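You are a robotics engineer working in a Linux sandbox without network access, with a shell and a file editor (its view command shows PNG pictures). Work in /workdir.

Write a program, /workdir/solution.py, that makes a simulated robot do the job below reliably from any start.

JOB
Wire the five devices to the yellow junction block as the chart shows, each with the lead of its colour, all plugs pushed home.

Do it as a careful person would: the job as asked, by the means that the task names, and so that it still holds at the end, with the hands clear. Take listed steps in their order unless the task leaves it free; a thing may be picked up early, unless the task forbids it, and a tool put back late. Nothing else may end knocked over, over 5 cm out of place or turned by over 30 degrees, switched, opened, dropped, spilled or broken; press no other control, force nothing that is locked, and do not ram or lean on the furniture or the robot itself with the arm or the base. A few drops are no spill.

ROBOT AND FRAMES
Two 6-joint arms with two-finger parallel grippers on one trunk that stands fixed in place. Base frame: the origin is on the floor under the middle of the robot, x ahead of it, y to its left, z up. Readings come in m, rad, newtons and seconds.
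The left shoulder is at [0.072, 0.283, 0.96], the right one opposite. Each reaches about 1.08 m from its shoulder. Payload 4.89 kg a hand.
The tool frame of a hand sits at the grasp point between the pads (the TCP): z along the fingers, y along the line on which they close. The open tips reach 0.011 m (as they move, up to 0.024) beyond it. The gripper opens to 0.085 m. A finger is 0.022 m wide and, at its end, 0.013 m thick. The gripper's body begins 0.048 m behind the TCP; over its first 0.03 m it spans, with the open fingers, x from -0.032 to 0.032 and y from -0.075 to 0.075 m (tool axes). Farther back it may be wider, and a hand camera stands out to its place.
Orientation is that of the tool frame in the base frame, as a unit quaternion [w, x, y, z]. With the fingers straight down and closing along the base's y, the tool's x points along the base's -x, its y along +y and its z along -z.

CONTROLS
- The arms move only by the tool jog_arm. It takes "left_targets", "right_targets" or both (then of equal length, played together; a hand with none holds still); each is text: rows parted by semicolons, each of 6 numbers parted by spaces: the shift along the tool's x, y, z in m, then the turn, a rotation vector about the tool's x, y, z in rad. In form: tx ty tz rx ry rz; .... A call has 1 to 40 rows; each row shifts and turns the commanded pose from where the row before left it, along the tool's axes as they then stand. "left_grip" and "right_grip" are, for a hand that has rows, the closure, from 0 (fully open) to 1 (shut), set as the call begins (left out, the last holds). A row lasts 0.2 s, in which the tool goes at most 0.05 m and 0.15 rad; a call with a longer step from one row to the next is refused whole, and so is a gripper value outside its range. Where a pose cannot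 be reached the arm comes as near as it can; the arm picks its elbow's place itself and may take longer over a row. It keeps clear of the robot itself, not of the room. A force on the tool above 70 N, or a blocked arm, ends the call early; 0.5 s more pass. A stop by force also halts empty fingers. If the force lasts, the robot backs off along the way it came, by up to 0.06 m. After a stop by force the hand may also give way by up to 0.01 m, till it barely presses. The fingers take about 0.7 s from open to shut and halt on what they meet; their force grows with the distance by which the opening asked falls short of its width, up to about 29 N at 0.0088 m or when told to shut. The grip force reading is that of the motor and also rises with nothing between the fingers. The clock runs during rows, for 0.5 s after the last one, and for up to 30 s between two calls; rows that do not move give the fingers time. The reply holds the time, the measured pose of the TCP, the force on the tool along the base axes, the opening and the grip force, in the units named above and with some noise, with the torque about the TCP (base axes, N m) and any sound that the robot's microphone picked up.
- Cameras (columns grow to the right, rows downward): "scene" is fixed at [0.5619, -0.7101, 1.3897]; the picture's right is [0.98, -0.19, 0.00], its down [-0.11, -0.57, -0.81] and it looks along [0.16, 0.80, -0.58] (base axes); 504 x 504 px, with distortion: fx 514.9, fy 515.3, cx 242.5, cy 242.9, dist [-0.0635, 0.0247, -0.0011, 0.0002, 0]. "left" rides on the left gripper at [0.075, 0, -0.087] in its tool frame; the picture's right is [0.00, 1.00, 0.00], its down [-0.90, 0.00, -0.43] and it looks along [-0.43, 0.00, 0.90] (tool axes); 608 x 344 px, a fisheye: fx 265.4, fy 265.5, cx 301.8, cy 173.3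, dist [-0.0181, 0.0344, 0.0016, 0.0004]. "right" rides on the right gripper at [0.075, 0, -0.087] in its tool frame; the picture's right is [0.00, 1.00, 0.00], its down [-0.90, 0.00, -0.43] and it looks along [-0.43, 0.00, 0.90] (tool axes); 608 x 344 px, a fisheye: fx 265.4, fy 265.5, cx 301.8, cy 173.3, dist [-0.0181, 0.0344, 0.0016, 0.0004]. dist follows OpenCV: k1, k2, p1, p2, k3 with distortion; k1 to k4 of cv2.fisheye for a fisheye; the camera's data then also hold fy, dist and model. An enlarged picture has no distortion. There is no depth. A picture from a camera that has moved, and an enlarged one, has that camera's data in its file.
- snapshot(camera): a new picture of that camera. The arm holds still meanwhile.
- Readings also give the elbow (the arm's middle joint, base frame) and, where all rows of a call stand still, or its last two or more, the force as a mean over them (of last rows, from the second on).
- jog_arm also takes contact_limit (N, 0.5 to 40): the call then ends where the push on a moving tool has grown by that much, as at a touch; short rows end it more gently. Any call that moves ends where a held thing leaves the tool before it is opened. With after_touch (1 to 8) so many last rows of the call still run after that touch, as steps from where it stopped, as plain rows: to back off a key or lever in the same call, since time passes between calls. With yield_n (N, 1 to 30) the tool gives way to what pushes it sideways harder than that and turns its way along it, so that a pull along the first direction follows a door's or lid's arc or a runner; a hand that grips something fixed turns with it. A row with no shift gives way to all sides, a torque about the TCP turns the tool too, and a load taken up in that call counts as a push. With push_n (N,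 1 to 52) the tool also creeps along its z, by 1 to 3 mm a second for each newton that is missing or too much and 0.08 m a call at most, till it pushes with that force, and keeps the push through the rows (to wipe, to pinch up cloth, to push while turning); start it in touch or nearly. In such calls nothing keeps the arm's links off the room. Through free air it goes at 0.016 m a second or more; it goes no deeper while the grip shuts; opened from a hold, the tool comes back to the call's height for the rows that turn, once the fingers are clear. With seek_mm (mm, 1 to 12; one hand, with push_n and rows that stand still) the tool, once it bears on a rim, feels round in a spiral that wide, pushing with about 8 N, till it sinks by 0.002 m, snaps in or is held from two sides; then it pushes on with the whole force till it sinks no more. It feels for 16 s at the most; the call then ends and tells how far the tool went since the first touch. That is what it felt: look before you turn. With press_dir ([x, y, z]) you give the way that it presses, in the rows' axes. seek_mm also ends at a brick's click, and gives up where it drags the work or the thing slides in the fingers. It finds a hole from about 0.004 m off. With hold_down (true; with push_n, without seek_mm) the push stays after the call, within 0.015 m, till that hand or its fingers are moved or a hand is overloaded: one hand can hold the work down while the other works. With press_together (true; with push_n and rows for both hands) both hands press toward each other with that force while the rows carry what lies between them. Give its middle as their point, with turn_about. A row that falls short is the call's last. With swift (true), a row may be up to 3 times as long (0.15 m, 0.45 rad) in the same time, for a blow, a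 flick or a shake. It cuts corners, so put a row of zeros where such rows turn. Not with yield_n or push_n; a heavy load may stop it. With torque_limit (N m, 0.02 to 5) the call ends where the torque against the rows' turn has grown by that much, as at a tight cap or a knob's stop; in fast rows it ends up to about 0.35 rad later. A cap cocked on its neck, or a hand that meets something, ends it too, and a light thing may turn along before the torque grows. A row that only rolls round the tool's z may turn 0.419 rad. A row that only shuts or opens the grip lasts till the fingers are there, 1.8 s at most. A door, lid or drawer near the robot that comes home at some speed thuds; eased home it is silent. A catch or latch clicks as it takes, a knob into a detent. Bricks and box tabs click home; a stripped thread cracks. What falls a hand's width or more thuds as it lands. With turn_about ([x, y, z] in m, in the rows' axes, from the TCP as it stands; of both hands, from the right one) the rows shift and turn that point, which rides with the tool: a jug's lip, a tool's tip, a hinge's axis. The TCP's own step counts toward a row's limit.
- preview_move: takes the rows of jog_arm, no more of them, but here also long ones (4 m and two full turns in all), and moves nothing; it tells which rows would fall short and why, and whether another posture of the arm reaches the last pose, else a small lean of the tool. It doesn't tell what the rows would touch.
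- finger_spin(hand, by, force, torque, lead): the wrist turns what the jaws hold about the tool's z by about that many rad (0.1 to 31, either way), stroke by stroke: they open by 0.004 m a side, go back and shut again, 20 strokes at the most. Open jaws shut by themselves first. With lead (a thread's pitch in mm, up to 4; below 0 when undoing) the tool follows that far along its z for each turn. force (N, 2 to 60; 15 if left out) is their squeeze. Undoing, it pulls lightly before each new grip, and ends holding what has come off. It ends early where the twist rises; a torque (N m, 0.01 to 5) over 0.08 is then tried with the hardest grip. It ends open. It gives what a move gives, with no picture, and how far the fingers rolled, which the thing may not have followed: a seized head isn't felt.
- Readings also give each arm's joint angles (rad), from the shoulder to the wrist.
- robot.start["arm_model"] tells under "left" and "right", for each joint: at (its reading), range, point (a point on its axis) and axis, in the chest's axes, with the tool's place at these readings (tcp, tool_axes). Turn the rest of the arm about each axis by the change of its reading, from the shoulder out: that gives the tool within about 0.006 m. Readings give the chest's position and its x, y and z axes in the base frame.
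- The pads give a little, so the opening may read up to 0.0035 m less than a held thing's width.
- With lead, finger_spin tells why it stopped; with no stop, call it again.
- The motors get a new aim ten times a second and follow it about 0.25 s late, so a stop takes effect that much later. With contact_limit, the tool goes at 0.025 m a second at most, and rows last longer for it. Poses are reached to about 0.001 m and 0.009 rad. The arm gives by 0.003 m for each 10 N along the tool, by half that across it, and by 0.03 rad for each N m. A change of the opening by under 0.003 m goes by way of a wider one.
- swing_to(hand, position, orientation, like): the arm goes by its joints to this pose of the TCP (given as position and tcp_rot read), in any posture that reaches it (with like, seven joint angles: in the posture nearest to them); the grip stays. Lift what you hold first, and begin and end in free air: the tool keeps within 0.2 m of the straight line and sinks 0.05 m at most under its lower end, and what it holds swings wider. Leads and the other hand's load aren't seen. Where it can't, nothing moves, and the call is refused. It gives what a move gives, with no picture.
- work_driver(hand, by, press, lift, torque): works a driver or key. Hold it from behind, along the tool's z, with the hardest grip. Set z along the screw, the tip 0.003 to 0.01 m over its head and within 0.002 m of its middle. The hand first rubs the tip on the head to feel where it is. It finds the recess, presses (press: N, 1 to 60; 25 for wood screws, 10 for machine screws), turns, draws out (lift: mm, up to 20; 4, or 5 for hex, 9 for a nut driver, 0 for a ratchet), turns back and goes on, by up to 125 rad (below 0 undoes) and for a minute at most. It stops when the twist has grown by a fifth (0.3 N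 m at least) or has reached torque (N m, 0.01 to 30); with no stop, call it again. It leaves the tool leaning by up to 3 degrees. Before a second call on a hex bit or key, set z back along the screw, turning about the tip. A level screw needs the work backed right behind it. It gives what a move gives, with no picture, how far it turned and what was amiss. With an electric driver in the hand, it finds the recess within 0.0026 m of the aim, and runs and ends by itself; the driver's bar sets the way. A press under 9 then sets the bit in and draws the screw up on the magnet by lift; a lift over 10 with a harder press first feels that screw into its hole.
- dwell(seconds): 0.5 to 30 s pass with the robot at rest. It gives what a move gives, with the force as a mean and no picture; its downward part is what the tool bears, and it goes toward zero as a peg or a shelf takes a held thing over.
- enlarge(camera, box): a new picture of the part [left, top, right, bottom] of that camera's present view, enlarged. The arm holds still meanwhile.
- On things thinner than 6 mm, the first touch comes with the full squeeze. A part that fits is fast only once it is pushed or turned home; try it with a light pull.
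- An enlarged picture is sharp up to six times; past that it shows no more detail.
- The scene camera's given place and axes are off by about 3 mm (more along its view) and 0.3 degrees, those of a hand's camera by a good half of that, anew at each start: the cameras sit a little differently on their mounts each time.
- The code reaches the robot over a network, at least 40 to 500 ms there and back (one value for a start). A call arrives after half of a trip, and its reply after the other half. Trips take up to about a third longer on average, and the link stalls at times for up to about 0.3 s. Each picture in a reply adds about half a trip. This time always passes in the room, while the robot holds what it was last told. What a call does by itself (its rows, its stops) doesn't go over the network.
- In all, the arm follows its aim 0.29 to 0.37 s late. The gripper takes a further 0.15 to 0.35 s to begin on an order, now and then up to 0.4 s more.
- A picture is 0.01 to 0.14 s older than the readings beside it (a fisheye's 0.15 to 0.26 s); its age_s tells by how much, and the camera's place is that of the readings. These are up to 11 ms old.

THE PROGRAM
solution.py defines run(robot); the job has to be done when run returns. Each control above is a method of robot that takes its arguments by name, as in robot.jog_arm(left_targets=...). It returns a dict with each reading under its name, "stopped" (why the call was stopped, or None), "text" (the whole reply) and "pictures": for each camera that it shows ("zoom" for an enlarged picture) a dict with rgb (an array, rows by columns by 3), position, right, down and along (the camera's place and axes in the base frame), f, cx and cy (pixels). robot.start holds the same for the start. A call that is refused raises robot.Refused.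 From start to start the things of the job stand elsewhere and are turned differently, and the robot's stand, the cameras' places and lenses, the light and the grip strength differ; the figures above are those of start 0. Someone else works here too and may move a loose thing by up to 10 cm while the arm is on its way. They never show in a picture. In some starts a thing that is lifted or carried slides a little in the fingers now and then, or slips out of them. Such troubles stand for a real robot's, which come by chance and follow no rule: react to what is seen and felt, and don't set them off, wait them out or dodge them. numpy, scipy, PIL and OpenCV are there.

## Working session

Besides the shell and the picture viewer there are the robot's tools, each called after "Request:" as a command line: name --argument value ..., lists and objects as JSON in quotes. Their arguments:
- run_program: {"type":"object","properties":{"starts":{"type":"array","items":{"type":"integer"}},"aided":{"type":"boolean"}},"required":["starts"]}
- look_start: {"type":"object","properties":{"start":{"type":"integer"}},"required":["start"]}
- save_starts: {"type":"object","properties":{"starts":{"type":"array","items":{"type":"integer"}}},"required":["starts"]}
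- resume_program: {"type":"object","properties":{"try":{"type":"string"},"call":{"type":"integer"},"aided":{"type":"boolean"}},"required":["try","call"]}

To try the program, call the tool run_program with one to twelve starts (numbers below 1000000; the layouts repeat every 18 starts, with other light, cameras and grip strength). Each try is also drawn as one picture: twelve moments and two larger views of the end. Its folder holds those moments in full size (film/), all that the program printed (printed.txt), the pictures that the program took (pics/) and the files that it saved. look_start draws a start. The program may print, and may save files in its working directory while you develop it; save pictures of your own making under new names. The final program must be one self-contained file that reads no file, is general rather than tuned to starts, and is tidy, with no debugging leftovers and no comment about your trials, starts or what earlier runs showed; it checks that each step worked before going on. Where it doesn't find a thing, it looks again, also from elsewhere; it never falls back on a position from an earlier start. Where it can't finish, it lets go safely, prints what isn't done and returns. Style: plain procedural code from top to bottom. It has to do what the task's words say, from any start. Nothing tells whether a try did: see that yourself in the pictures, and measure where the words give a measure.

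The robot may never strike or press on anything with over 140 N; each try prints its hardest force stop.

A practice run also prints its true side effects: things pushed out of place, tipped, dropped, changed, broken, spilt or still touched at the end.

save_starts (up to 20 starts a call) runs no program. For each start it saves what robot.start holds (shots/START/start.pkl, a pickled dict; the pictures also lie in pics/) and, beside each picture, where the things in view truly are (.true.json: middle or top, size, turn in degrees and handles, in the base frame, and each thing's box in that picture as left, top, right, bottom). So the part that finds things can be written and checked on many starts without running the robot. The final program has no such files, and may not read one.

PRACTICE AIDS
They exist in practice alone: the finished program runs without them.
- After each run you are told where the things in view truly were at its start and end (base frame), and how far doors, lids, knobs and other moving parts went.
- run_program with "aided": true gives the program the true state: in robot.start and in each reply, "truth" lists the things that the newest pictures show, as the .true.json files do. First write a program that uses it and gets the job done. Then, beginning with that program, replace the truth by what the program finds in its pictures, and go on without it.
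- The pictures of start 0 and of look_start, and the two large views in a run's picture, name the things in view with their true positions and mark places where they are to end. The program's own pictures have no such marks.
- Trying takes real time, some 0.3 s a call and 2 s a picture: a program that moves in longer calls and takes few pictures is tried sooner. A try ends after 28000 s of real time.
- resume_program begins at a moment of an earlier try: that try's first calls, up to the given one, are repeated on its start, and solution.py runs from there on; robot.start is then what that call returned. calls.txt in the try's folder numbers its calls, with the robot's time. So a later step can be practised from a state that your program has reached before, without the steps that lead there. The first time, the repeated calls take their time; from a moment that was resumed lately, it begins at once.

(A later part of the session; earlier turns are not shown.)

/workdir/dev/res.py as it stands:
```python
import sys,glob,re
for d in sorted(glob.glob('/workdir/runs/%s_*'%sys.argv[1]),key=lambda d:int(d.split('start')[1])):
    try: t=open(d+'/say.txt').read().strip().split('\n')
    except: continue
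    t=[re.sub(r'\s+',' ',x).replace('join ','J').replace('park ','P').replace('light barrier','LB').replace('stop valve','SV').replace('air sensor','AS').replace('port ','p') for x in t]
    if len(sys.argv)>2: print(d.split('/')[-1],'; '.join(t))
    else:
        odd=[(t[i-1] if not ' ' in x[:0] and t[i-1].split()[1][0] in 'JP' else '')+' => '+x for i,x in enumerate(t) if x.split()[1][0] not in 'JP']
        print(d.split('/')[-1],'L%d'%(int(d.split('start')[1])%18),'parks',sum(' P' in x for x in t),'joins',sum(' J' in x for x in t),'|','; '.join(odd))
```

```bash
cd /workdir && ls && ls runs | tail -20 && wc -l src/* && python3 dev/res.py 014
```

```text
__pycache__
build.sh
dev
pics
runs
shots
solution.py
src
src_v1
start0
012_start45
012_start49
012_start50
012_start51
013_start54
013_start55
013_start56
013_start57
013_start58
013_start60
013_start61
013_start63
013_start64
013_start67
013_start69
013_start70
014_start72
014_start73
014_start74
014_start85
   46 src/10_head.py
   89 src/20_geom.py
   83 src/30_sockets.py
  137 src/40_leads.py
   62 src/50_outline.py
  112 src/60_motion.py
  331 src/70_steps.py
  162 src/80_run.py
   45 src/dev_spy.py
 1067 total
014_start72 L0 parks 7 joins 10 |  => 36 stack blue yellow 11.75 5.0; 666 Jyellow -0.33 p2 => 715 press p3;  => 749 press p1;  => 780 press buzzer;  => 812 press SV;  => 843 press LB;  => 874 press AS;  => 907 press beacon;  => 939 press p5;  => 970 press p4;  => 1001 press p2
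014_start73 L1 parks 8 joins 11 |  => 34 stack blue white 3 0.0;  => 36 stack white red 0.0 3;  => 38 stack red green 11.75 0.0; 74 Pred 0.19>0.41 => 98 no hold; 586 Jgreen 0.45 p3 => 613 no hold; 702 Jyellow -0.26 p2 => 746 press p3;  => 780 press p1;  => 810 press buzzer;  => 840 press SV;  => 870 press LB;  => 900 press AS;  => 932 press beacon;  => 963 press p5;  => 993 press p4;  => 1024 press p2
014_start74 L2 parks 9 joins 10 |  => 36 stack blue yellow 0.0 6.25;  => 38 stack blue white 3 2.25; 739 Jyellow -0.29 p2 => 824 press p3;  => 858 press SV;  => 890 press LB;  => 922 press AS;  => 955 press beacon;  => 986 press p5;  => 1017 press p4;  => 1049 press p2;  => 1080 press p1;  => 1112 press buzzer
014_start85 L13 parks 16 joins 28 |  => 41 stack white red 15.25 3; 41 Pgreen 0.38>0.45 => 69 no hold; 230 Jblue -0.15 beacon => 258 no hold; 438 Pwhite 0.08>0.27 => 465 no hold; 551 Pwhite 0.21>0.27 => 583 no hold; 711 Jwhite 0.17 buzzer => 738 relay 0.0 False True; 796 Jred 0.25 p1 => 814 no hold; 860 Jred 0.16 p1 => 866 no hold;  => 870 not seen red;  => 870 no hold; 874 Jred 0.10 p1 => 880 no hold; 884 Jred 0.16 p1 => 890 no hold; 966 Jred 0.16 p1 => 972 no hold;  => 976 not seen red;  => 976 no hold; 980 Jred 0.27 p1 => 986 no hold; 991 Jred 0.12 p1 => 997 no hold; 1001 Jred 0.28 p1 => 1006 no hold; 1010 Jred 0.16 p1 => 1016 no hold; 1058 Jred 0.16 p1 => 1064 no hold;  => 1068 not seen red;  => 1068 no hold; 1072 Jred 0.23 p1 => 1079 no hold; 1083 Jred 0.21 p1 => 1088 no hold; 1092 Jred 0.20 p1 => 1097 no hold; 1102 Jred 0.18 p1 => 1107 no hold; 1111 Jred 0.14 p1 => 1116 no hold; 1121 Jred 0.25 p1 => 1127 no hold; 1132 Jgreen 0.49 SV => 1150 relay 0.036 False True; 1319 Jyellow -0.31 p2 => 1370 press p3;  => 1406 press buzzer;  => 1438 press SV;  => 1471 press LB;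  => 1503 press AS;  => 1537 press beacon;  => 1571 press p5;  => 1604 press p4;  => 1636 press p2
```

```bash
cd /workdir && cat src/10_head* src/20_geom* src/30_sockets*
```

```text
"""Wire the five devices to the yellow junction block, each with the lead of its colour.

The hand cameras find the row of sockets and the leads on the mat. The leads are first laid apart, so that no plug
ends up under a lead that is already connected, and are then plugged in from the inside outward. At the end each plug
is pressed home once more.
"""
from types import SimpleNamespace

import cv2
import numpy as np
from scipy import ndimage
from scipy.spatial.transform import Rotation

# The wiring chart: each lead joins one port of the block and one device.
CHART = {'red': ('port 1', 'light barrier'), 'yellow': ('port 2', 'air sensor'), 'green': ('port 3', 'stop valve'),
         'white': ('port 4', 'buzzer'), 'blue': ('port 5', 'beacon')}
HUES = {'red': (0, 24), 'yellow': (55, 22), 'green': (132, 38), 'blue': (218, 28)}  # degrees: middle, half width

# The parts, in m. A plug's lengths count from its middle.
PORT_PITCH = 0.04
SOCKET_HEIGHT = 0.045
PLUG_RADIUS = 0.0068
COLLAR_END = 0.016
PIN_END = 0.0255
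BODY_MIDDLE = -0.005
LEAD_REACH = 0.23  # how far apart a lead's plugs may lie without pulling at each other

# The edges of a plug in mm: arcs (place, radius, from and to which angle, points) and flanks (place and radius twice, points).
PLUG_ARCS = ((-14.75, 6.9, 75, 145, 8), (-14.75, 6.9, 215, 285, 8), (-14.55, 6.75, -65, 65, 12),
             (6.85, 6.8, -60, 60, 18), (10.2, 6.65, -55, 55, 8), (16.3, 6.65, -60, 60, 12))
PLUG_FLANKS = ((-25.5, 3.0, -17, 4.15, 6), (-31, 2.05, -28.5, 2.05, 2))

# The robot.
SIDE = {'left': 1, 'right': -1}
ARM_ROOT = np.array([0.06, 0.42, 0.96])  # where the left arm turns
ARM_REACH = 0.92  # from there to the wrist
WRIST_LENGTH = 0.2
TIP_DEPTH = 0.0263  # the lowest corner of the leaning fingers lies so far under the TCP
PAD_DEPTH = 0.0205  # a plug is held so far beyond the TCP
LEAN = 0.25  # the fingers lean forward, which keeps the gripper's body away from the devices
GRIP_PLUG, GRIP_CABLE, GRIP_SHUT = 0.71, 0.84, 1.0
GENTLE = 5.0  # N; a seated plug takes about twice as much to pull out

UP = np.array([0.0, 0.0, 1.0])


# ---------------------------------------------------------------- geometry

def heading(yaw):
    return np.array([np.cos(yaw), np.sin(yaw), 0.0])


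def leftward(yaw):
    return np.array([-np.sin(yaw), np.cos(yaw), 0.0])


def unit(vector):
    return vector / np.linalg.norm(vector)


def wrap(angle):
    return (angle + np.pi) % (2 * np.pi) - np.pi


def grid(*axes):
    return np.stack(np.meshgrid(*axes, indexing='ij'), -1).reshape(-1, len(axes))


def turned(vector):
    return Rotation.from_rotvec(vector).as_matrix()


def tool_axes(yaw, lean):
    """The fingers point down and lean toward the given heading; the camera is behind them."""
    return turned(yaw * UP) @ turned([0, -lean, 0]) @ np.diag([-1.0, 1.0, -1.0])


def tool_pose(reply, hand):
    w, x, y, z = reply[hand + '_tcp_rot']
    return np.array(reply[hand + '_position']), Rotation.from_quat([x, y, z, w]).as_matrix()


def reach_left(hand, pose):
    """How much farther the arm could stretch at this pose."""
    position, axes = pose
    return ARM_REACH - np.linalg.norm(position - WRIST_LENGTH * axes[:, 2] - ARM_ROOT * [1, SIDE[hand], 1])


def within_reach(hand, pose):
    """The pose, moved toward the arm's own side as far as it takes to reach it."""
    position, axes = pose
    for _ in range(40):
        if reach_left(hand, (position, axes)) > 0:
            break
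        position = position + [-0.002, 0.01 * SIDE[hand], 0]
    return position, axes


def camera_axes(pic):
    return np.array([pic['right'], pic['down'], pic['along']], float)


def project(pic, points):
    """Pixels of points in a hand camera's picture, fisheye or enlarged."""
    x, y, z = np.moveaxis((np.asarray(points, float) - pic['position']) @ camera_axes(pic).T, -1, 0)
    if pic.get('model') == 'fisheye':
        radius = np.hypot(x, y) + 1e-12
        angle = np.arctan2(radius, z)
        scale = angle * np.polyval([*pic['dist'][::-1], 1], angle ** 2) / radius
    else:
        scale = 1 / np.maximum(z, 1e-6)
    return np.stack([pic['cx'] + pic['f'] * x * scale, pic['cy'] + pic.get('fy', pic['f']) * y * scale], -1)


def sight_line(pic, pixel):
    lens = np.array([[pic['f'], 0, pic['cx']], [0, pic['fy'], pic['cy']], [0, 0, 1.0]])
    x, y = cv2.fisheye.undistortPoints(np.array([[pixel]], float), lens, np.asarray(pic['dist'], float)).ravel()
    return np.asarray(pic['position']), unit(np.array([x, y, 1.0]) @ camera_axes(pic))


def crossing(lines):
    """The point nearest to some lines (start, direction), and how far the worst of them misses it."""
    across = [np.eye(3) - np.outer(way, way) for _, way in lines]
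    point = np.linalg.lstsq(sum(across), sum(m @ start for m, (start, _) in zip(across, lines)), rcond=None)[0]
    return point, max(np.linalg.norm(m @ (point - start)) for m, (start, _) in zip(across, lines))


def plane_view(pic, centre, right, down, size, res):
    """What the picture shows of a flat patch round centre, seen square on at res m a pixel."""
    columns, rows = int(size[0] / res), int(size[1] / res)
    j, i = np.meshgrid(np.arange(columns) - (columns - 1) / 2, np.arange(rows) - (rows - 1) / 2)
    pixels = project(pic, centre + res * (j[..., None] * right + i[..., None] * down)).astype(np.float32)
    return cv2.remap(pic['rgb'], pixels, None, cv2.INTER_CUBIC)


# ---------------------------------------------------------------- seeing the sockets

def block_line(pic):
    """The line of sight to the largest yellow thing in the picture."""
    yellow = cv2.inRange(cv2.cvtColor(pic['rgb'], cv2.COLOR_RGB2HSV), (20, 120, 60), (36, 255, 255))
    count, _, stats, middles = cv2.connectedComponentsWithStats(cv2.morphologyEx(yellow, cv2.MORPH_OPEN, np.ones((3, 3))))
    if count < 2 or stats[1:, cv2.CC_STAT_AREA].max() < 200:
        return None
    return sight_line(pic, middles[1 + np.argmax(stats[1:, cv2.CC_STAT_AREA])])


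def socket_marks(pic, centre, yaw, size, res, hidden=0):
    """Dark holes in bright rings on an upright patch round centre, as (place, clearness), the clearest first.

    So many twelfths of a ring as hidden says may be out of sight.
    """
    grey = cv2.GaussianBlur(plane_view(pic, centre, -leftward(yaw), -UP, size, res).mean(2), (0, 0), 0.0008 / res)
    ring = np.sort([ndimage.shift(grey, 0.0065 / res * heading(angle)[:2], order=1, mode='nearest')
                    for angle in np.arange(12) * np.pi / 6], axis=0)
    score = (ring[hidden:hidden + 3].mean(0) - cv2.GaussianBlur(grey, (0, 0), 0.0012 / res)) / (ring[6] + 30)
    marks, near = [], int(0.003 / res)
    for i, j in zip(*np.nonzero((score == ndimage.maximum_filter(score, int(0.01 / res))) & (score > 0.08))):
        top, left = max(i - near, 0), max(j - near, 0)
        peak = np.maximum(score[top:i + near + 1, left:j + near + 1] - score[i, j] / 2, 0)
        down, right = res * (ndimage.center_of_mass(peak) + np.array([top, left]) - (np.array(score.shape) - 1) / 2)
        marks.append((centre - right * leftward(yaw) - down * UP, score[i, j]))
    return sorted(marks, key=lambda mark: -mark[1])


def find_ports(pic, block):
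    """The middle of the block's five evenly spaced ports, and the way the plugs go in."""
    eye = pic['position']
    marks = socket_marks(pic, block - [0.03, 0, 0], 0.0, (0.7, 0.08), 0.0005)
    slopes = np.array([(mark - eye) / (eye[2] - mark[2]) for mark, _ in marks])
    rows = []
    for first in slopes:
        for last in slopes[slopes[:, 1] < first[1]]:
            drop = 4 * PORT_PITCH / np.linalg.norm(first - last)
            middle, yaw = eye + drop * (first + last) / 2, np.arctan2(last[0] - first[0], first[1] - last[1])
            along, off = (eye + drop * slopes - middle) @ leftward(yaw), (eye + drop * slopes - middle) @ heading(yaw)
            miss = max(np.hypot(along - k * PORT_PITCH, off).min() for k in (-1, 0, 1))
            if np.linalg.norm(middle - block) < 0.07 and abs(yaw) < 0.5 and miss < 0.003:
                rows.append((np.sum(np.abs(off) < 0.003 + 0.02 * np.abs(along)) - 100 * miss, middle, yaw))
    return max(rows, key=lambda row: row[0])[1:] if rows else None


def housing_colour(pic, socket, yaw):
    face = plane_view(pic, socket - 0.008 * UP, -leftward(yaw), -UP, (0.04, 0.024), 0.001)
    return np.median(np.hstack([face[:, :8], face[:, -8:]]).reshape(-1, 3), axis=0) + 1


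def find_sockets(pic, block):
    """All ten sockets by name, and the way the plugs go in."""
    ports = find_ports(pic, block)
    if ports is None:
        return None
    middle, yaw = ports
    marks = [mark for mark, score in socket_marks(pic, middle, yaw, (0.7, 0.02), 0.0004)[:10] if score > 0.17]
    if len(marks) < 10:
        return None

    # All sockets are at one height and in one upright plane.
    eye = pic['position']
    marks = np.array([eye + (mark - eye) * (middle[2] - eye[2]) / (mark[2] - eye[2]) for mark in marks])
    along = (marks - middle) @ leftward(yaw)
    slope, shift = np.polyfit(along, (marks - middle) @ heading(yaw), 1)
    middle, yaw = middle + shift * heading(yaw), yaw - slope
    places = [middle + s * leftward(yaw) for s in sorted(along, reverse=True)]
    ports = [place for place in places if np.linalg.norm(place - middle) < 2.5 * PORT_PITCH]
    devices = [(housing_colour(pic, place, yaw), place) for place in places if np.linalg.norm(place - middle) >= 2.5 * PORT_PITCH]
    if len(ports) != 5:
        return None

    # The light barrier's housing is blue; the others run from black to white.
    devices.sort(key=lambda device: device[0][2] / device[0][0])
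    sockets = {'light barrier': devices.pop()[1]}
    devices.sort(key=lambda device: device[0].sum())
    LOG('housings', [int(d[0].mean()) for d in devices])  # DEV
    sockets.update(zip(('beacon', 'air sensor', 'stop valve', 'buzzer'), (place for _, place in devices)))
    sockets.update(('port %d' % (k + 1), place) for k, place in enumerate(ports))
    return sockets, yaw
```

```bash
cd /workdir && cat src/40_leads* src/50_outline*
```

```text
# ---------------------------------------------------------------- seeing the leads

def disc(radius):
    return cv2.getStructuringElement(cv2.MORPH_ELLIPSE, (2 * int(round(radius)) + 1,) * 2)


def square(width):
    return np.ones((max(2, int(width)),) * 2, np.uint8)


def colour_layers(img, seen, res):
    """For each lead's colour, how surely each pixel of a view of the grey mat has it (0 to 1)."""
    rgb = cv2.GaussianBlur(img.astype(np.float32), (0, 0), 0.0004 / res)
    mat = np.median(rgb[seen], axis=0) if seen.any() else np.ones(3)
    cast = 1 + np.clip(mat / mat.mean() - 1, -0.15, 0.15) * np.clip((255 - rgb.min(2, keepdims=True)) / 40, 0, 1)
    hue, saturation, value = cv2.split(cv2.cvtColor((rgb / cast).astype(np.float32), cv2.COLOR_RGB2HSV))
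    chroma = saturation * value
    needed = (0.3 - 0.14 * np.clip((value - 225) / 25, 0, 1)) * (value + 15)  # glare washes colours out
    vivid = np.clip(chroma / needed - 0.5, 0, 1)
    layers = {}
    for colour, (middle, half) in HUES.items():
        own = chroma * (np.abs((hue - middle + 180) % 360 - 180) < half)
        share = own / (cv2.dilate(own, square(0.009 / res)) + 1)
        layers[colour] = cv2.morphologyEx(vivid * np.clip(2.5 * share - 0.7, 0, 1), cv2.MORPH_CLOSE, disc(0.002 / res))

    # White is what stands out from both the mat and its own shadow, and is wider than a scratch.
    plain = seen & (cv2.dilate(vivid, disc(0.001 / res)) < 0.3)
    light = rgb.mean(2)
    shadow = cv2.morphologyEx(np.where(plain, light, 255).astype(np.float32), cv2.MORPH_OPEN, disc(0.011 / res))
    coarse = np.where(plain, light, mat.mean()).astype(np.uint8)[::round(0.003 / res), ::round(0.003 / res)]
    around = cv2.resize(cv2.medianBlur(coarse, 17), light.shape[::-1]).astype(np.float32)
    white = np.minimum((light - shadow) / (0.3 * shadow + 5), (light - around + 4) / np.clip(255 - around, 6, 0.55 * around + 6))
    white = np.clip(2 * white - 0.5, 0, 1) * (vivid < 0.3) * (sum(layers.values()) < 0.3)
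    layers['white'] = cv2.morphologyEx(white.astype(np.float32), cv2.MORPH_OPEN, square(0.0026 / res))
    return layers


def top_view(pic, centre, size, res):
    """The colour layers of a level patch round centre; columns run along the base's x, rows along its y."""
    img = plane_view(pic, centre, heading(0), leftward(0), size, res)
    seen = img.max(2) > 8
    corner = centre - res * np.array([img.shape[1] - 1, img.shape[0] - 1, 0]) / 2
    return SimpleNamespace(layers=colour_layers(img, seen, res), seen=seen.astype(np.float32), corner=corner, res=res,
                           eye=np.asarray(pic['position']))


def blurred(view, layer, width):
    return cv2.GaussianBlur(layer, (0, 0), width / view.res)


def sample(view, layer, poses, points):
    """The layer's values at points that are given in the own axes of each pose (x, y, yaw)."""
    poses = np.atleast_2d(poses)
    cos, sin = np.cos(poses[:, 2:]), np.sin(poses[:, 2:])
    x = poses[:, :1] + cos * points[:, 0] - sin * points[:, 1] - view.corner[0]
    y = poses[:, 1:2] + sin * points[:, 0] + cos * points[:, 1] - view.corner[1]
    return cv2.remap(layer, (x / view.res).astype(np.float32), (y / view.res).astype(np.float32), cv2.INTER_LINEAR)


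def plug_pattern():
    """Points round a plug seen from above, with weights for (+) and against (-) its colour."""
    parts = []
    for along, across, weight in (((-14, 8), (1.5, 6), 1.0), ((-29.5, -15.5), (0.8, 0.8), 0.4), ((-14, 8), (8, 11), -0.8),
                                  ((9.5, 17.5), (1.5, 6), -0.5), ((-23.5, -15.5), (5.5, 8.5), -0.4)):
        half = grid(np.arange(along[0], along[1] + 0.1, 2.0), np.arange(across[0], across[1] + 0.1, 1.5)) / 1000
        parts.append(np.c_[np.vstack([half, half * [1, -1]]), np.full(2 * len(half), weight / 1.4 / (2 * len(half)))])
    return np.vstack(parts)


def match_plug(view, layer, xy):
    """The pose near xy at which a plug fits the layer best, and how well (1 at best)."""
    pattern, best, steps = plug_pattern(), np.array([*xy, 0.0]), np.arange(-3, 4)
    for shift, turns in ((0.002, np.arange(24) * np.pi / 12), (0.0008, steps * 0.06), (0.0003, steps * 0.017)):
        poses = best + grid(steps * shift, steps * shift, turns)
        scores = sample(view, layer, poses, pattern) @ pattern[:, 2]
        best = poses[np.argmax(scores)]
    return best, scores.max() * sample(view, view.seen, best, pattern).mean() ** 2


def find_plugs(view, colour, least):
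    """The plugs of one colour in a top view that fit at least so well, the best first."""
    layer = blurred(view, view.layers[colour], 0.0006)
    bulk = blurred(view, layer, 0.005)
    peaks = (bulk == cv2.dilate(bulk, square(0.012 / view.res))) & (bulk > 0.4) & (bulk - blurred(view, layer, 0.012) > 0.13)
    fits = [match_plug(view, layer, view.corner[:2] + view.res * cell[::-1]) for cell in np.argwhere(peaks)]
    plugs = []
    for (x, y, yaw), score in sorted(fits, key=lambda fit: -fit[1]):
        centre = np.array([x, y, view.corner[2]])
        if score > least and all(np.linalg.norm(centre - plug.centre) > 0.012 for plug in plugs):
            plugs.append(SimpleNamespace(colour=colour, centre=centre, yaw=wrap(yaw), score=score, view=view))
    return plugs


def follow_cable(plug):
    """Poses (x, y, yaw) along the cable behind a plug, 5 mm apart, where it shows plainly."""
    view, here = plug.view, np.zeros((1, 2))
    own = blurred(view, view.layers[plug.colour], 0.0012)
    path_layer = np.maximum(own, 0.4 * np.max(list(view.layers.values()), axis=0))
    paths = np.array([[[*(plug.centre - 0.026 * heading(plug.yaw))[:2], plug.yaw]]])
    scores = np.zeros(1)
    for _ in range(14):
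        index, bend = grid(np.arange(len(paths)), np.arange(-3, 4) * 0.08).T
        index = index.astype(int)
        x, y, yaw = paths[index, -1].T
        poses = np.c_[x - 0.005 * np.cos(yaw + bend), y - 0.005 * np.sin(yaw + bend), yaw + bend]
        scores = scores[index] + sample(view, path_layer, poses, here)[:, 0] - 3 * bend ** 2
        keep = np.argsort(-scores)[:300]
        paths, scores = np.concatenate([paths[index], poses[:, None]], axis=1)[keep], scores[keep]
    path = paths[0]
    shows = sample(view, own, path, here)[:, 0] > 0.5
    return [(0.026 + 0.005 * k, np.array([*path[k, :2], path[k - 1:k + 3, 2].mean()]))
            for k in range(2, len(path) - 2) if shows[k - 2:k + 3].all()]


def covering(view, upper, lower):
    """How many square mm of one lead fill a gap in another, where it lies across it."""
    layer = blurred(view, view.layers[lower], 0.0007) > 0.5
    bridged = np.zeros_like(layer)
    for angle, half in grid(np.arange(24) * np.pi / 24, (0.004, 0.007, 0.011)):
        shifts = np.outer((-half - 0.006, -half, half, half + 0.006), heading(angle)[:2]) / view.res
        bridged |= np.all([np.roll(layer, shift, axis=(0, 1)) for shift in np.round(shifts).astype(int)], axis=0)
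    return np.sum(bridged & ~layer & (view.layers[upper] > 0.5)) * (1000 * view.res) ** 2


def crowding(view, colour, pose, thickness, opening):
    """How many square mm of leads lie where the fingers come down round a part of this thickness."""
    half = opening / 2 + 0.0145
    points = grid(np.arange(-0.013, 0.0141, 0.001), np.arange(-half, half + 1e-4, 0.001))
    beside = np.abs(points[:, 1]) > thickness / 2 + 0.003
    area = 0.0
    for other, layer in view.layers.items():
        # The steel collar mirrors white and yellow.
        counts = beside | ((other != colour) & ((points[:, 0] < 0.007) | (other not in ('white', 'yellow'))))
        area += np.sum(sample(view, layer, pose, points)[0][counts] > 0.5)
    return area


# ---------------------------------------------------------------- seeing a plug from behind

def edge_layers(img, blur):
    """How clearly the picture changes along each of eight directions at each pixel (0 to 1)."""
    tone = cv2.GaussianBlur(np.sqrt(img.astype(np.float32) + 10), (0, 0), blur)
    gx, gy = blur * cv2.Sobel(tone, cv2.CV_32F, 1, 0), blur * cv2.Sobel(tone, cv2.CV_32F, 0, 1)
    change = np.array([np.linalg.norm(gx * np.cos(a) + gy * np.sin(a), axis=2) for a in np.arange(8) * np.pi / 8], np.float32)
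    clear = np.maximum(change - 1.5 * np.roll(change, 4, axis=0), 0)
    return clear / (clear + 4)


def plug_outline(centre, axis, eye):
    """Points on the edges that a plug shows to an eye behind it, and the way each edge runs there."""
    side = unit(np.cross(axis, eye - centre))
    top = np.cross(side, axis)
    points, ways = [], []
    for along, radius, first, last, count in PLUG_ARCS:
        angle = np.radians(np.linspace(first, last, count))[:, None]
        points.append(along * axis + radius * (np.cos(angle) * top + np.sin(angle) * side))
        ways.append(np.cos(angle) * side - np.sin(angle) * top)
    for along, radius, end_along, end_radius, count in PLUG_FLANKS:
        for sign in (-1, 1):
            way = (end_along - along) * axis + sign * (end_radius - radius) * side
            points.append(along * axis + sign * radius * side + np.linspace(0, 1, count)[:, None] * way)
            ways.append(np.tile(unit(way), (count, 1)))
    return np.vstack(points) / 1000, np.vstack(ways)


def outline_scores(pic, layers, centres, axis):
    """How well a plug with this axis fits the picture's edges at each of the centres."""
    middle = centres.mean(0)
    points, ways = plug_outline(middle, axis, pic['position'])
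    run = project(pic, middle + points + 0.001 * ways) - project(pic, middle + points)
    across = np.round(np.arctan2(run[:, 0], -run[:, 1]) * 8 / np.pi).astype(int) % 8
    pixels = project(pic, centres[:, None] + points).astype(np.float32)
    return sum(cv2.remap(layers[k], pixels[:, across == k], None, cv2.INTER_LINEAR).sum(1) for k in set(across)) / len(points)


def fit_outline(pic, centre, axis, side):
    """The centre and axis of a plug near the given ones, and how well its edges fit."""
    up = np.cross(axis, side)
    frame = np.array([axis, side, up])
    sight = frame @ unit(centre - pic['position'])
    millimetre = 0.001 * pic['f'] / np.linalg.norm(centre - pic['position'])

    def fits_round(layers, middle, shifts, pitches):
        offsets = middle[:3] + grid(*shifts)
        fits = []
        for pitch in middle[3] + pitches:
            scores = outline_scores(pic, layers, centre + offsets @ frame, np.cos(pitch) * axis + np.sin(pitch) * up)
            scores = scores - 7 * np.abs(offsets @ sight) - 0.15 * abs(pitch)  # one picture tells little about distance
            fits.append((scores.max(), np.r_[offsets[np.argmax(scores)], pitch]))
        return sorted(fits, key=lambda fit: -fit[0])

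    shifts = [np.arange(-count, count + 1) * 0.0008 for count in (11, 5, 10)]
    rough = fits_round(edge_layers(pic['rgb'], 0.45 * millimetre), np.zeros(4), shifts, np.arange(-9, 10) * 0.05)
    sharp, steps = edge_layers(pic['rgb'], 0.2 * millimetre), np.arange(-4, 5) * 0.0003
    score, best = max((fits_round(sharp, fit, (steps, steps[2:7], steps), np.arange(-2, 3) * 0.0125)[0] for _, fit in rough[:6]),
                      key=lambda fit: fit[0])
    return centre + best[:3] @ frame, np.cos(best[3]) * axis + np.sin(best[3]) * up, score
```

```bash
cd /workdir && cat src/60_motion* src/70_steps*
```

```text
# ---------------------------------------------------------------- moving and taking pictures

def jog(job, rows, **options):
    """Play rows for some hands, and keep track of where each hand is aimed."""
    for hand, steps in rows.items():
        options[hand + '_targets'] = '; '.join(' '.join('%.6f' % value for value in step) for step in steps)
    job.reply = job.robot.jog_arm(**options)
    job.pop_heard |= 'pop' in heard(job)
    for hand, steps in rows.items():
        position, axes = job.aim[hand]
        for step in steps:
            position, axes = position + axes @ step[:3], axes @ turned(step[3:])
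        true_position, true_axes = tool_pose(job.reply, hand)
        trust = 1.0 if job.reply['stopped'] else 0.25
        job.aim[hand] = (position + trust * (true_position - position),
                         axes @ turned(trust * Rotation.from_matrix(axes.T @ true_axes).as_rotvec()))


def heard(job):
    return ' '.join(line for line in job.reply['text'].splitlines() if 'heard' in line)


def move(job, paths, step=0.04, rest=1, **options):
    """Take hands through their lists of poses together. True if they all arrive."""
    rows = {hand: [] for hand in paths}
    poses = {hand: job.aim[hand] for hand in paths}
    for goals in zip(*paths.values()):
        shifts = {hand: goal[0] - poses[hand][0] for hand, goal in zip(paths, goals)}
        turns = {hand: Rotation.from_matrix(poses[hand][1].T @ goal[1]).as_rotvec() for hand, goal in zip(paths, goals)}
        count = 1 + int(max(max(np.linalg.norm(shifts[hand]) / step, np.linalg.norm(turns[hand]) / 0.12) for hand in paths))
        for hand, goal in zip(paths, goals):
            rows[hand] += [np.r_[(poses[hand][1] @ turned(turns[hand] * k / count)).T @ shifts[hand], turns[hand]] / count
                           for k in range(count)]
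            poses[hand] = goal
    total = len(rows[next(iter(rows))]) + rest
    for first in range(0, total, 40):
        jog(job, {hand: (steps + [np.zeros(6)] * rest)[first:first + 40] for hand, steps in rows.items()}, **options)
        if job.reply['stopped']:
            return False
    return all(np.linalg.norm(tool_pose(job.reply, hand)[0] - poses[hand][0]) < 0.006 for hand in paths)


def ease(job, hand, *poses):
    """Move slowly and stop at any real resistance."""
    return move(job, {hand: poses}, step=0.02, contact_limit=GENTLE)


def shifted(job, hand, shift):
    return job.aim[hand][0] + shift, job.aim[hand][1]


def set_grip(job, hand, closure):
    jog(job, {hand: [np.zeros(6)] * 4}, **{hand + '_grip': closure})
    return job.reply[hand + '_width']


def let_go(job, hand, closure=GRIP_PLUG):
    """Open the fingers a little and rise clear of the leads."""
    set_grip(job, hand, closure)
    position, axes = job.aim[hand]
    way = -axes[:, 2]
    clear = position + way * max(0.02, job.table + 0.12 - position[2]), axes
    for _ in range(3):
        if ease(job, hand, clear):
            break


def snapshot(job, hand):
    pic = job.robot.snapshot(camera=hand)['pictures'][hand]
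    job.last_picture[hand] = pic, tool_pose(job.reply, hand)
    return pic


def close_view(job, hand, points):
    """An enlarged picture of some points from where the hand is now."""
    pic, (old_position, old_axes) = job.last_picture[hand]
    position, axes = tool_pose(job.reply, hand)
    pixels = project(pic, old_position + (np.asarray(points) - position) @ axes @ old_axes.T)
    rows, columns = pic['rgb'].shape[:2]
    size = int(np.clip(np.ptp(pixels, axis=0).max(), 104, rows))
    left, top = np.clip((pixels.min(0) + pixels.max(0) - size) / 2, 0, [columns - size, rows - size]).astype(int).tolist()
    return job.robot.enlarge(camera=hand, box=[left, top, left + size, top + size])['pictures']['zoom']


def mat_point(job, s, back, height=0.0):
    """The point s to the left of the block's middle, back before the sockets' face and height over the mat."""
    point = job.middle + s * leftward(job.yaw) - back * heading(job.yaw)
    return np.array([point[0], point[1], job.table + height])


def to_left(job, point):
    return (point - job.middle) @ leftward(job.yaw)


def before_face(job, point):
    return (job.middle - point) @ heading(job.yaw)


def rest_pose(hand):
    return np.array([0.55, 0.5 * SIDE[hand], 1.02]), tool_axes(0, 0.3)


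def bring(job, hand, pose, **options):
    """Bring one hand to a pose in free air while the other goes out of its way."""
    return move(job, {other: [within_reach(hand, pose) if other == hand else rest_pose(other)] for other in SIDE}, rest=2, **options)


def over(job, point, height):
    """The pose from which the camera looks steeply down on a point."""
    return np.array([*(point + 0.025 * heading(job.yaw))[:2], job.table + height]), tool_axes(job.yaw, 0.1)


# ---------------------------------------------------------------- getting to know the place

def locate_block(job):
    """Where the yellow block is, roughly, from both hands' cameras."""
    for x, y, z, lean in ((0.62, 0.0, 1.02, 0.6), (0.55, 0.0, 1.08, 0.6), (0.6, 0.12, 1.05, 0.45), (0.6, -0.12, 1.05, 0.45)):
        move(job, {hand: [(np.array([x, y + 0.2 * SIDE[hand], z]), tool_axes(0, lean))] for hand in SIDE}, rest=2)
        lines = [block_line(snapshot(job, hand)) for hand in SIDE]
        if None not in lines:
            block, miss = crossing(lines)
            if miss < 0.02 and 0.6 < block[0] < 1.1:
                return block
    return None


def survey_sockets(job, block):
    """Let each hand measure the sockets with its own camera, so that the camera's errors cancel out later."""
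    yaws = []
    for hand in SIDE:
        for shift in ([-0.16, 0.03, 0.12], [-0.19, 0.05, 0.14], [-0.17, -0.02, 0.15], [-0.22, 0.08, 0.13]):
            bring(job, hand, (block + shift, tool_axes(0, 0.5)))
            found = find_sockets(snapshot(job, hand), block)
            if found and all(np.linalg.norm(found[0][name] - known[name]) < 0.015 for known in job.sockets.values() for name in known):
                job.sockets[hand] = found[0]
                yaws.append(found[1])
                break
    if not yaws:
        return False
    for hand in SIDE:
        job.sockets.setdefault(hand, next(iter(job.sockets.values())))
    job.middle, job.yaw = np.mean([known['port 3'] for known in job.sockets.values()], axis=0), np.mean(yaws)
    job.table = job.middle[2] - SOCKET_HEIGHT
    return True


def feel_table(job, views):
    """Touch a bare spot of the mat to learn its true height."""
    spot = bare_spot(job, views, 0.35, 1)
    axes = tool_axes(job.yaw, LEAN)
    bring(job, 'left', (spot + 0.12 * UP, axes), left_grip=GRIP_SHUT)
    ease(job, 'left', (spot + (TIP_DEPTH + 0.008) * UP, axes))
    if not move(job, {'left': [(spot + (TIP_DEPTH - 0.008) * UP, axes)]}, step=0.0012, contact_limit=3):
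        felt = job.reply['left_position'][2] - TIP_DEPTH
        LOG('table', round(job.table, 4), round(felt, 4), job.reply['left_force'], job.reply['stopped'])  # DEV
        if abs(felt - job.table) < 0.006:
            job.table = felt
    move(job, {'left': [(spot + 0.12 * UP, axes)]}, left_grip=GRIP_PLUG)


def look_over_mat(job, attempt):
    """Top views of the mat from both hands, from another place at each attempt."""
    aside, back, height = ((0, 0.095, 0.245), (-0.09, 0.07, 0.2), (0.09, 0.11, 0.2), (0, 0.15, 0.28), (-0.15, 0.05, 0.24))[attempt % 5]
    places = {'left': 0.25 + aside, 'right': -0.13 + aside}
    move(job, {hand: [within_reach(hand, (mat_point(job, s, back, height), tool_axes(job.yaw, 0)))] for hand, s in places.items()},
         rest=2, left_grip=GRIP_PLUG, right_grip=GRIP_PLUG)
    return [top_view(snapshot(job, hand), mat_point(job, s, 0.135, PLUG_RADIUS), (0.29, 0.64), 0.001) for hand, s in places.items()]


def open_sockets(job, colour):
    return [name for name in CHART[colour] if name not in job.seated]


def times_among(plug, plugs):
    return sum(other.colour == plug.colour and np.linalg.norm(other.centre - plug.centre) < 0.015 for other in plugs)


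def doubt(job, plug):
    """Grows with a poor fit, a slanting view and each close look that has found no plug there."""
    return 0.4 * abs(plug.centre[1] - plug.view.eye[1]) + 0.3 * times_among(plug, job.not_there) - plug.score


def on_mat(job, plug):
    """False for a plug that is seen behind the sockets' face or in line with a seated one."""
    sight = unit(plug.centre - plug.view.eye)
    seated = [job.seated[name].centre for name in CHART[plug.colour] if name in job.seated]
    return before_face(job, plug.centre) > 0.01 and all(np.linalg.norm(np.cross(centre - plug.view.eye, sight)) > 0.014 for centre in seated)


def loose_plugs(job, views, least):
    """For each colour, the plugs that lie on the mat: no more than it has open sockets."""
    loose = {}
    for colour in CHART:
        found = [plug for view in views for plug in find_plugs(view, colour, least) if on_mat(job, plug)]
        loose[colour] = []
        for plug in sorted(found, key=lambda plug: doubt(job, plug)):
            if all(np.linalg.norm(plug.centre - other.centre) > 0.02 for other in loose[colour]):
                loose[colour].append(plug)
        del loose[colour][len(open_sockets(job, colour)):]
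    return loose


def lies_on(job, upper, lower, s):
    """Look closely at two leads that may cross near s. True if the first lies on the second."""
    hand = max(SIDE, key=lambda hand: SIDE[hand] * mat_point(job, s, 0)[1])
    centre = mat_point(job, s, 0.2, 0.003)
    bring(job, hand, (mat_point(job, s, 0.22, 0.24), tool_axes(job.yaw, 0)))
    view = top_view(close_view(job, hand, ring_round(centre, 0.13)), centre, (0.26, 0.26), 0.0005)

    # Glare and the table's edge look like white leads, so only gaps in coloured leads are trusted.
    on_top, beneath = (3 if under == 'white' else covering(view, top, under) for top, under in ((upper, lower), (lower, upper)))
    SAY('  stack', upper, lower, on_top, beneath)  # DEV
    return on_top > beneath


def bare_spot(job, views, wanted, outward=0, tether=None):
    """A spot near s = wanted where a plug can lie and be taken up again; outward says which way it may stray."""
    s, back = grid(np.clip(wanted + np.arange(-20, 21) * 0.01, -0.45, 0.52), np.arange(0.06, 0.17, 0.02)).T
    spots = np.array([mat_point(job, *place) for place in zip(s, back)])
    poses = np.c_[spots[:, :2], np.full(len(spots), job.yaw)]
    room = grid(np.arange(-0.03, 0.031, 0.002), np.arange(-0.034, 0.035, 0.002))
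    taken = np.array([1 - sample(view, view.seen * (1 - np.max(list(view.layers.values()), axis=0)), poses, room).mean(1) for view in views])
    nearest = np.argmin([np.abs(spots[:, 1] - view.eye[1]) for view in views], axis=0)
    cost = np.abs(s - wanted) * np.where((s - wanted) * outward < 0, 10, 1) + 0.3 * np.abs(back - 0.08)
    cost += 0.3 * np.minimum(taken[nearest, np.arange(len(spots))] / 0.03, 1)
    if tether is not None:
        cost += 10 * np.maximum(np.linalg.norm(spots - tether, axis=1) - LEAD_REACH, 0)
    return spots[np.argmin(cost)]


# ---------------------------------------------------------------- handling a plug

def grasp_pose(centre, yaw):
    """The tool's pose that holds a plug with this centre and heading."""
    axes = tool_axes(yaw, LEAN)
    return centre + BODY_MIDDLE * heading(yaw) - PAD_DEPTH * axes[:, 2], axes


def facing(job, yaw):
    """The tool's heading for a part that lies along yaw: the camera stays on the robot's side."""
    return wrap(yaw) if abs(wrap(yaw - job.yaw)) < 1.7 else wrap(yaw + np.pi)


def choose_hand(job, plug, goal):
    start, end = grasp_pose(plug.centre, facing(job, plug.yaw)), grasp_pose(goal, job.yaw)
    return max(SIDE, key=lambda hand: (reach_left(hand, start) > 0.005, min(reach_left(hand, start), reach_left(hand, end))))


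def site_trouble(job, plug, pose, thickness, opening):
    """How badly placed a grasp is: leads under the fingers, the devices too near, or a miss there before."""
    trouble = crowding(plug.view, plug.colour, pose, thickness, opening)
    turn = facing(job, pose[2]) - job.yaw
    room = 0.055 * abs(np.sin(turn)) + 0.02 - before_face(job, np.array([*pose[:2], job.table]))
    return trouble + 5000 * max(room, 0) + 40 * sum(np.linalg.norm(pose[:2] - miss[:2]) < 0.012 for miss in job.misses)


def plug_trouble(job, plug):
    return site_trouble(job, plug, np.array([*(plug.centre + BODY_MIDDLE * heading(plug.yaw))[:2], plug.yaw]), 0.014, 0.025)


def choose_site(job, plug):
    """Where to take hold: the plug itself if the fingers have room there, or else a free piece of its cable."""
    sites = [(plug_trouble(job, plug) - 15, 0.0, plug.centre, plug.yaw)]
    if sites[0][0] > 0:
        sites += [(site_trouble(job, plug, pose, 0.005, 0.014) + 200 * behind, behind, np.array([*pose[:2], plug.centre[2]]), pose[2])
                  for behind, pose in follow_cable(plug)]
    LOG('sites', [(int(s[0]), round(s[1], 3)) for s in sites])  # DEV
    return min(sites, key=lambda site: site[0])[1:]


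def look_again(job, hand, plug, points, size, res):
    """The same plug in a close view from where the hand is now, or None if it isn't there any more."""
    view = top_view(close_view(job, hand, points), plug.centre, (size, size), res)
    near = [other for other in find_plugs(view, plug.colour, 0.45) if np.linalg.norm(other.centre - plug.centre) < 0.03]
    return max(near, key=lambda other: other.score - 10 * np.linalg.norm(other.centre - plug.centre), default=None)


def ring_round(point, radius):
    return [point + radius * heading(angle) for angle in np.arange(8) * np.pi / 4]


def holds(job, hold):
    width = job.reply[hold.hand + '_width']
    return 0.0008 < width < 0.006 if hold.behind else 0.011 < width < 0.0148


def pick_up(job, hand, plug):
    """Take a plug, or its cable, off the mat. Gives what the hand then holds, or None."""
    bring(job, hand, over(job, plug.centre + 0.03 * (job.misses_in_row % 3) * SIDE[hand] * leftward(job.yaw), 0.17))
    seen = look_again(job, hand, plug, ring_round(plug.centre - 0.025 * heading(plug.yaw), 0.075), 0.2, 0.0005)
    LOG('look', plug.colour, seen and CHECK(job, seen))  # DEV
    if seen is None:
        job.not_there.append(plug)
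        return None
    behind, centre, yaw = choose_site(job, seen)
    position, axes = grasp_pose(centre, facing(job, yaw))
    opening = GRIP_CABLE if behind else GRIP_PLUG
    if not move(job, {hand: [(position + 0.08 * UP, axes)]}, rest=2, **{hand + '_grip': opening}):
        job.misses.append(centre)
        return None

    # A last look from just above: is it still there, and does it lie on the mat?
    if not behind:
        last = look_again(job, hand, seen, ring_round(seen.centre, 0.045), 0.11, 0.0005)
        LOG('last', last and CHECK(job, last))  # DEV
        if last is None:
            job.misses.append(centre)
            return None
        meeting, miss = crossing([(one.view.eye, unit(one.centre - one.view.eye)) for one in (seen, last)])
        height = meeting[2] - centre[2]
        LOG('height %.1f miss %.1f' % (height * 1000, miss * 1000))  # DEV
        if miss > 0.003 or not -0.015 < height < 0.06 or abs(wrap(last.yaw - yaw)) > 0.25:
            job.misses.append(centre)
            return None
        centre = meeting - 0.01 * UP if height > 0.02 else centre + (last.centre - centre) @ leftward(yaw) * leftward(yaw)
        position, axes = grasp_pose(centre, facing(job, yaw))
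    else:
        position[2] = job.table + TIP_DEPTH

    ease(job, hand, (position, axes))
    hold = SimpleNamespace(hand=hand, colour=plug.colour, behind=behind, opening=opening, plug=seen)
    if job.reply[hand + '_position'][2] < position[2] + 0.005:
        set_grip(job, hand, GRIP_SHUT)
    if holds(job, hold):
        position, axes = tool_pose(job.reply, hand)
        hold.centre = (centre - position) @ axes * [1, 0, 1]
        hold.axis = heading(yaw) @ axes * [1, 0, 1]
        hold.grasp = position, axes
        hold.backward = facing(job, yaw) != wrap(yaw)
        if ease(job, hand, shifted(job, hand, 0.06 * UP)) and holds(job, hold):
            return hold
        ease(job, hand, hold.grasp)
    job.misses.append(centre)
    let_go(job, hand, opening)
    return None


def carry(job, hold, pose):
    """Carry what the hand holds to a pose, in an arc over any connected leads."""
    start = job.aim[hold.hand]
    far = np.linalg.norm(pose[0][:2] - start[0][:2]) > 0.04
    level = job.table + TIP_DEPTH + (0.085 if job.seated else 0.06)
    arc = [(np.array([*position[:2], max(level, position[2])]), axes) for position, axes in (start, pose)] if far else []
    return ease(job, hold.hand, *arc, pose) and holds(job, hold)


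def lay_down(job, hold, spot):
    """Lay the lead's end down so that its plug lies at spot and points toward the devices."""
    hand = hold.hand
    if job.reply[hand + '_width'] > 0.0008:
        along = wrap(np.arctan2(*(hold.grasp[1] @ hold.axis)[1::-1]) - job.yaw)
        turn = np.clip(facing(job, job.yaw + along) - job.yaw - along, -1.4, 1.4)
        position, axes = within_reach(hand, grasp_pose(spot - hold.behind * heading(job.yaw), job.yaw + turn))
        position[2] = job.table + TIP_DEPTH + 0.002
        if not carry(job, hold, (position, axes)) and job.aim[hand][0][2] > position[2] + 0.005 and job.reply[hand + '_width'] > 0.0008:
            ease(job, hand, shifted(job, hand, (position[2] - job.aim[hand][0][2]) * UP))
    let_go(job, hand, hold.opening)


def entry_axes(job, hold, socket):
    """The tool's axes that put the held plug in line with a socket, rolled about it if the arm is short otherwise."""
    way = heading(job.yaw)
    axes = tool_axes(job.yaw, LEAN)
    axes = turned(np.cross(axes @ unit(hold.axis), way)) @ axes
    for roll in (0.0, 0.15, 0.3, 0.45):
        rolled = turned(-SIDE[hold.hand] * roll * way) @ axes
        if reach_left(hold.hand, (socket - COLLAR_END * way - rolled @ hold.centre, rolled)) > 0.015:
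            return rolled
    return None


def look_at_hold(job, hold):
    """Measure how the plug sits in the fingers. Gives the picture, or None if it can't be plugged in like that."""
    position, axes = tool_pose(job.reply, hold.hand)
    centre, axis = position + axes @ hold.centre, axes @ unit(hold.axis)
    pic = close_view(job, hold.hand, [centre - 0.036 * axis, centre + 0.064 * axis])
    centre, axis, score = fit_outline(pic, centre, axis, axes[:, 1])
    LOG('held', CHECK_HELD(job, hold, centre, axis), 'score %.2f' % score)  # DEV
    if score < 0.33:
        return None
    hold.centre, hold.axis = (centre - position) @ axes, axis @ axes
    usual_position, usual_axes = grasp_pose(np.zeros(3), 0.0)
    ahead, _, higher = usual_position + usual_axes @ hold.centre
    return pic if -0.007 < ahead < 0.009 and higher > -0.006 and -0.42 < (usual_axes @ hold.axis)[2] < 0.22 else None


def find_hole(job, pic, socket):
    """The socket's hole as it shows between the fingers, or else where it was surveyed."""
    marks = socket_marks(pic, socket, job.yaw, (0.03, 0.03), 0.0003, hidden=4)
    LOG('marks', [(np.round((m - socket) * 1000, 1)[1:].tolist(), round(float(s), 2)) for m, s in marks[:2]])  # DEV
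    return next((mark for mark, score in marks if score > 0.3 and np.linalg.norm(mark - socket) < 0.007), socket)


def push_home(job, hand, tip, search, force):
    """Push along the socket's axis, feeling round for the hole. True if the plug is heard to snap in."""
    way = heading(job.yaw) @ job.aim[hand][1]
    jog(job, {hand: [np.zeros(6)] * 3}, push_n=force, seek_mm=search, press_dir=way.tolist(), turn_about=tip.tolist())
    job.aim[hand] = tool_pose(job.reply, hand)
    return 'snap' in heard(job)


def plug_in(job, hold, name):
    """Push the held plug home in the named socket. If that fails, the hand is back from the face."""
    hand, way = hold.hand, heading(job.yaw)
    socket = job.sockets[hand][name]
    for search in (4, 6, 8):
        axes = entry_axes(job, hold, socket)
        if axes is None or not carry(job, hold, (socket - 0.043 * way - axes @ hold.centre, axes)):
            return False
        pic = look_at_hold(job, hold)
        axes = entry_axes(job, hold, socket)
        if pic is None or axes is None:
            return False
        hole = find_hole(job, pic, socket)
        tip = hold.centre + PIN_END * unit(hold.axis)
        if not carry(job, hold, (hole - 0.007 * way - axes @ tip, axes)):
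            continue
        if push_home(job, hand, tip, search, 15) and holds(job, hold):
            job.seated[name] = SimpleNamespace(hand=hand, pose=job.aim[hand], tip=tip, centre=hole - COLLAR_END * way)
            let_go(job, hand)
            return True
        move(job, {hand: [shifted(job, hand, -0.02 * way)]}, step=0.005)
        if not holds(job, hold):
            return False
    return False


def press_all_home(job):
    """Take each seated plug as it was held before and push it in once more; strike it off if it is gone."""
    job.pop_heard = False
    for name, seat in sorted(job.seated.items(), key=lambda item: (item[1].hand, item[1].centre[1])):
        SAY('  press', name)  # DEV
        position, axes = seat.pose
        bring(job, seat.hand, (position - 0.075 * axes[:, 2], axes), left_grip=GRIP_PLUG, right_grip=GRIP_PLUG)
        if ease(job, seat.hand, seat.pose):
            if set_grip(job, seat.hand, GRIP_SHUT) > 0.011:
                push_home(job, seat.hand, seat.tip, 1, 20)
            else:
                SAY('  empty', name)  # DEV
                del job.seated[name]
        let_go(job, seat.hand)
```

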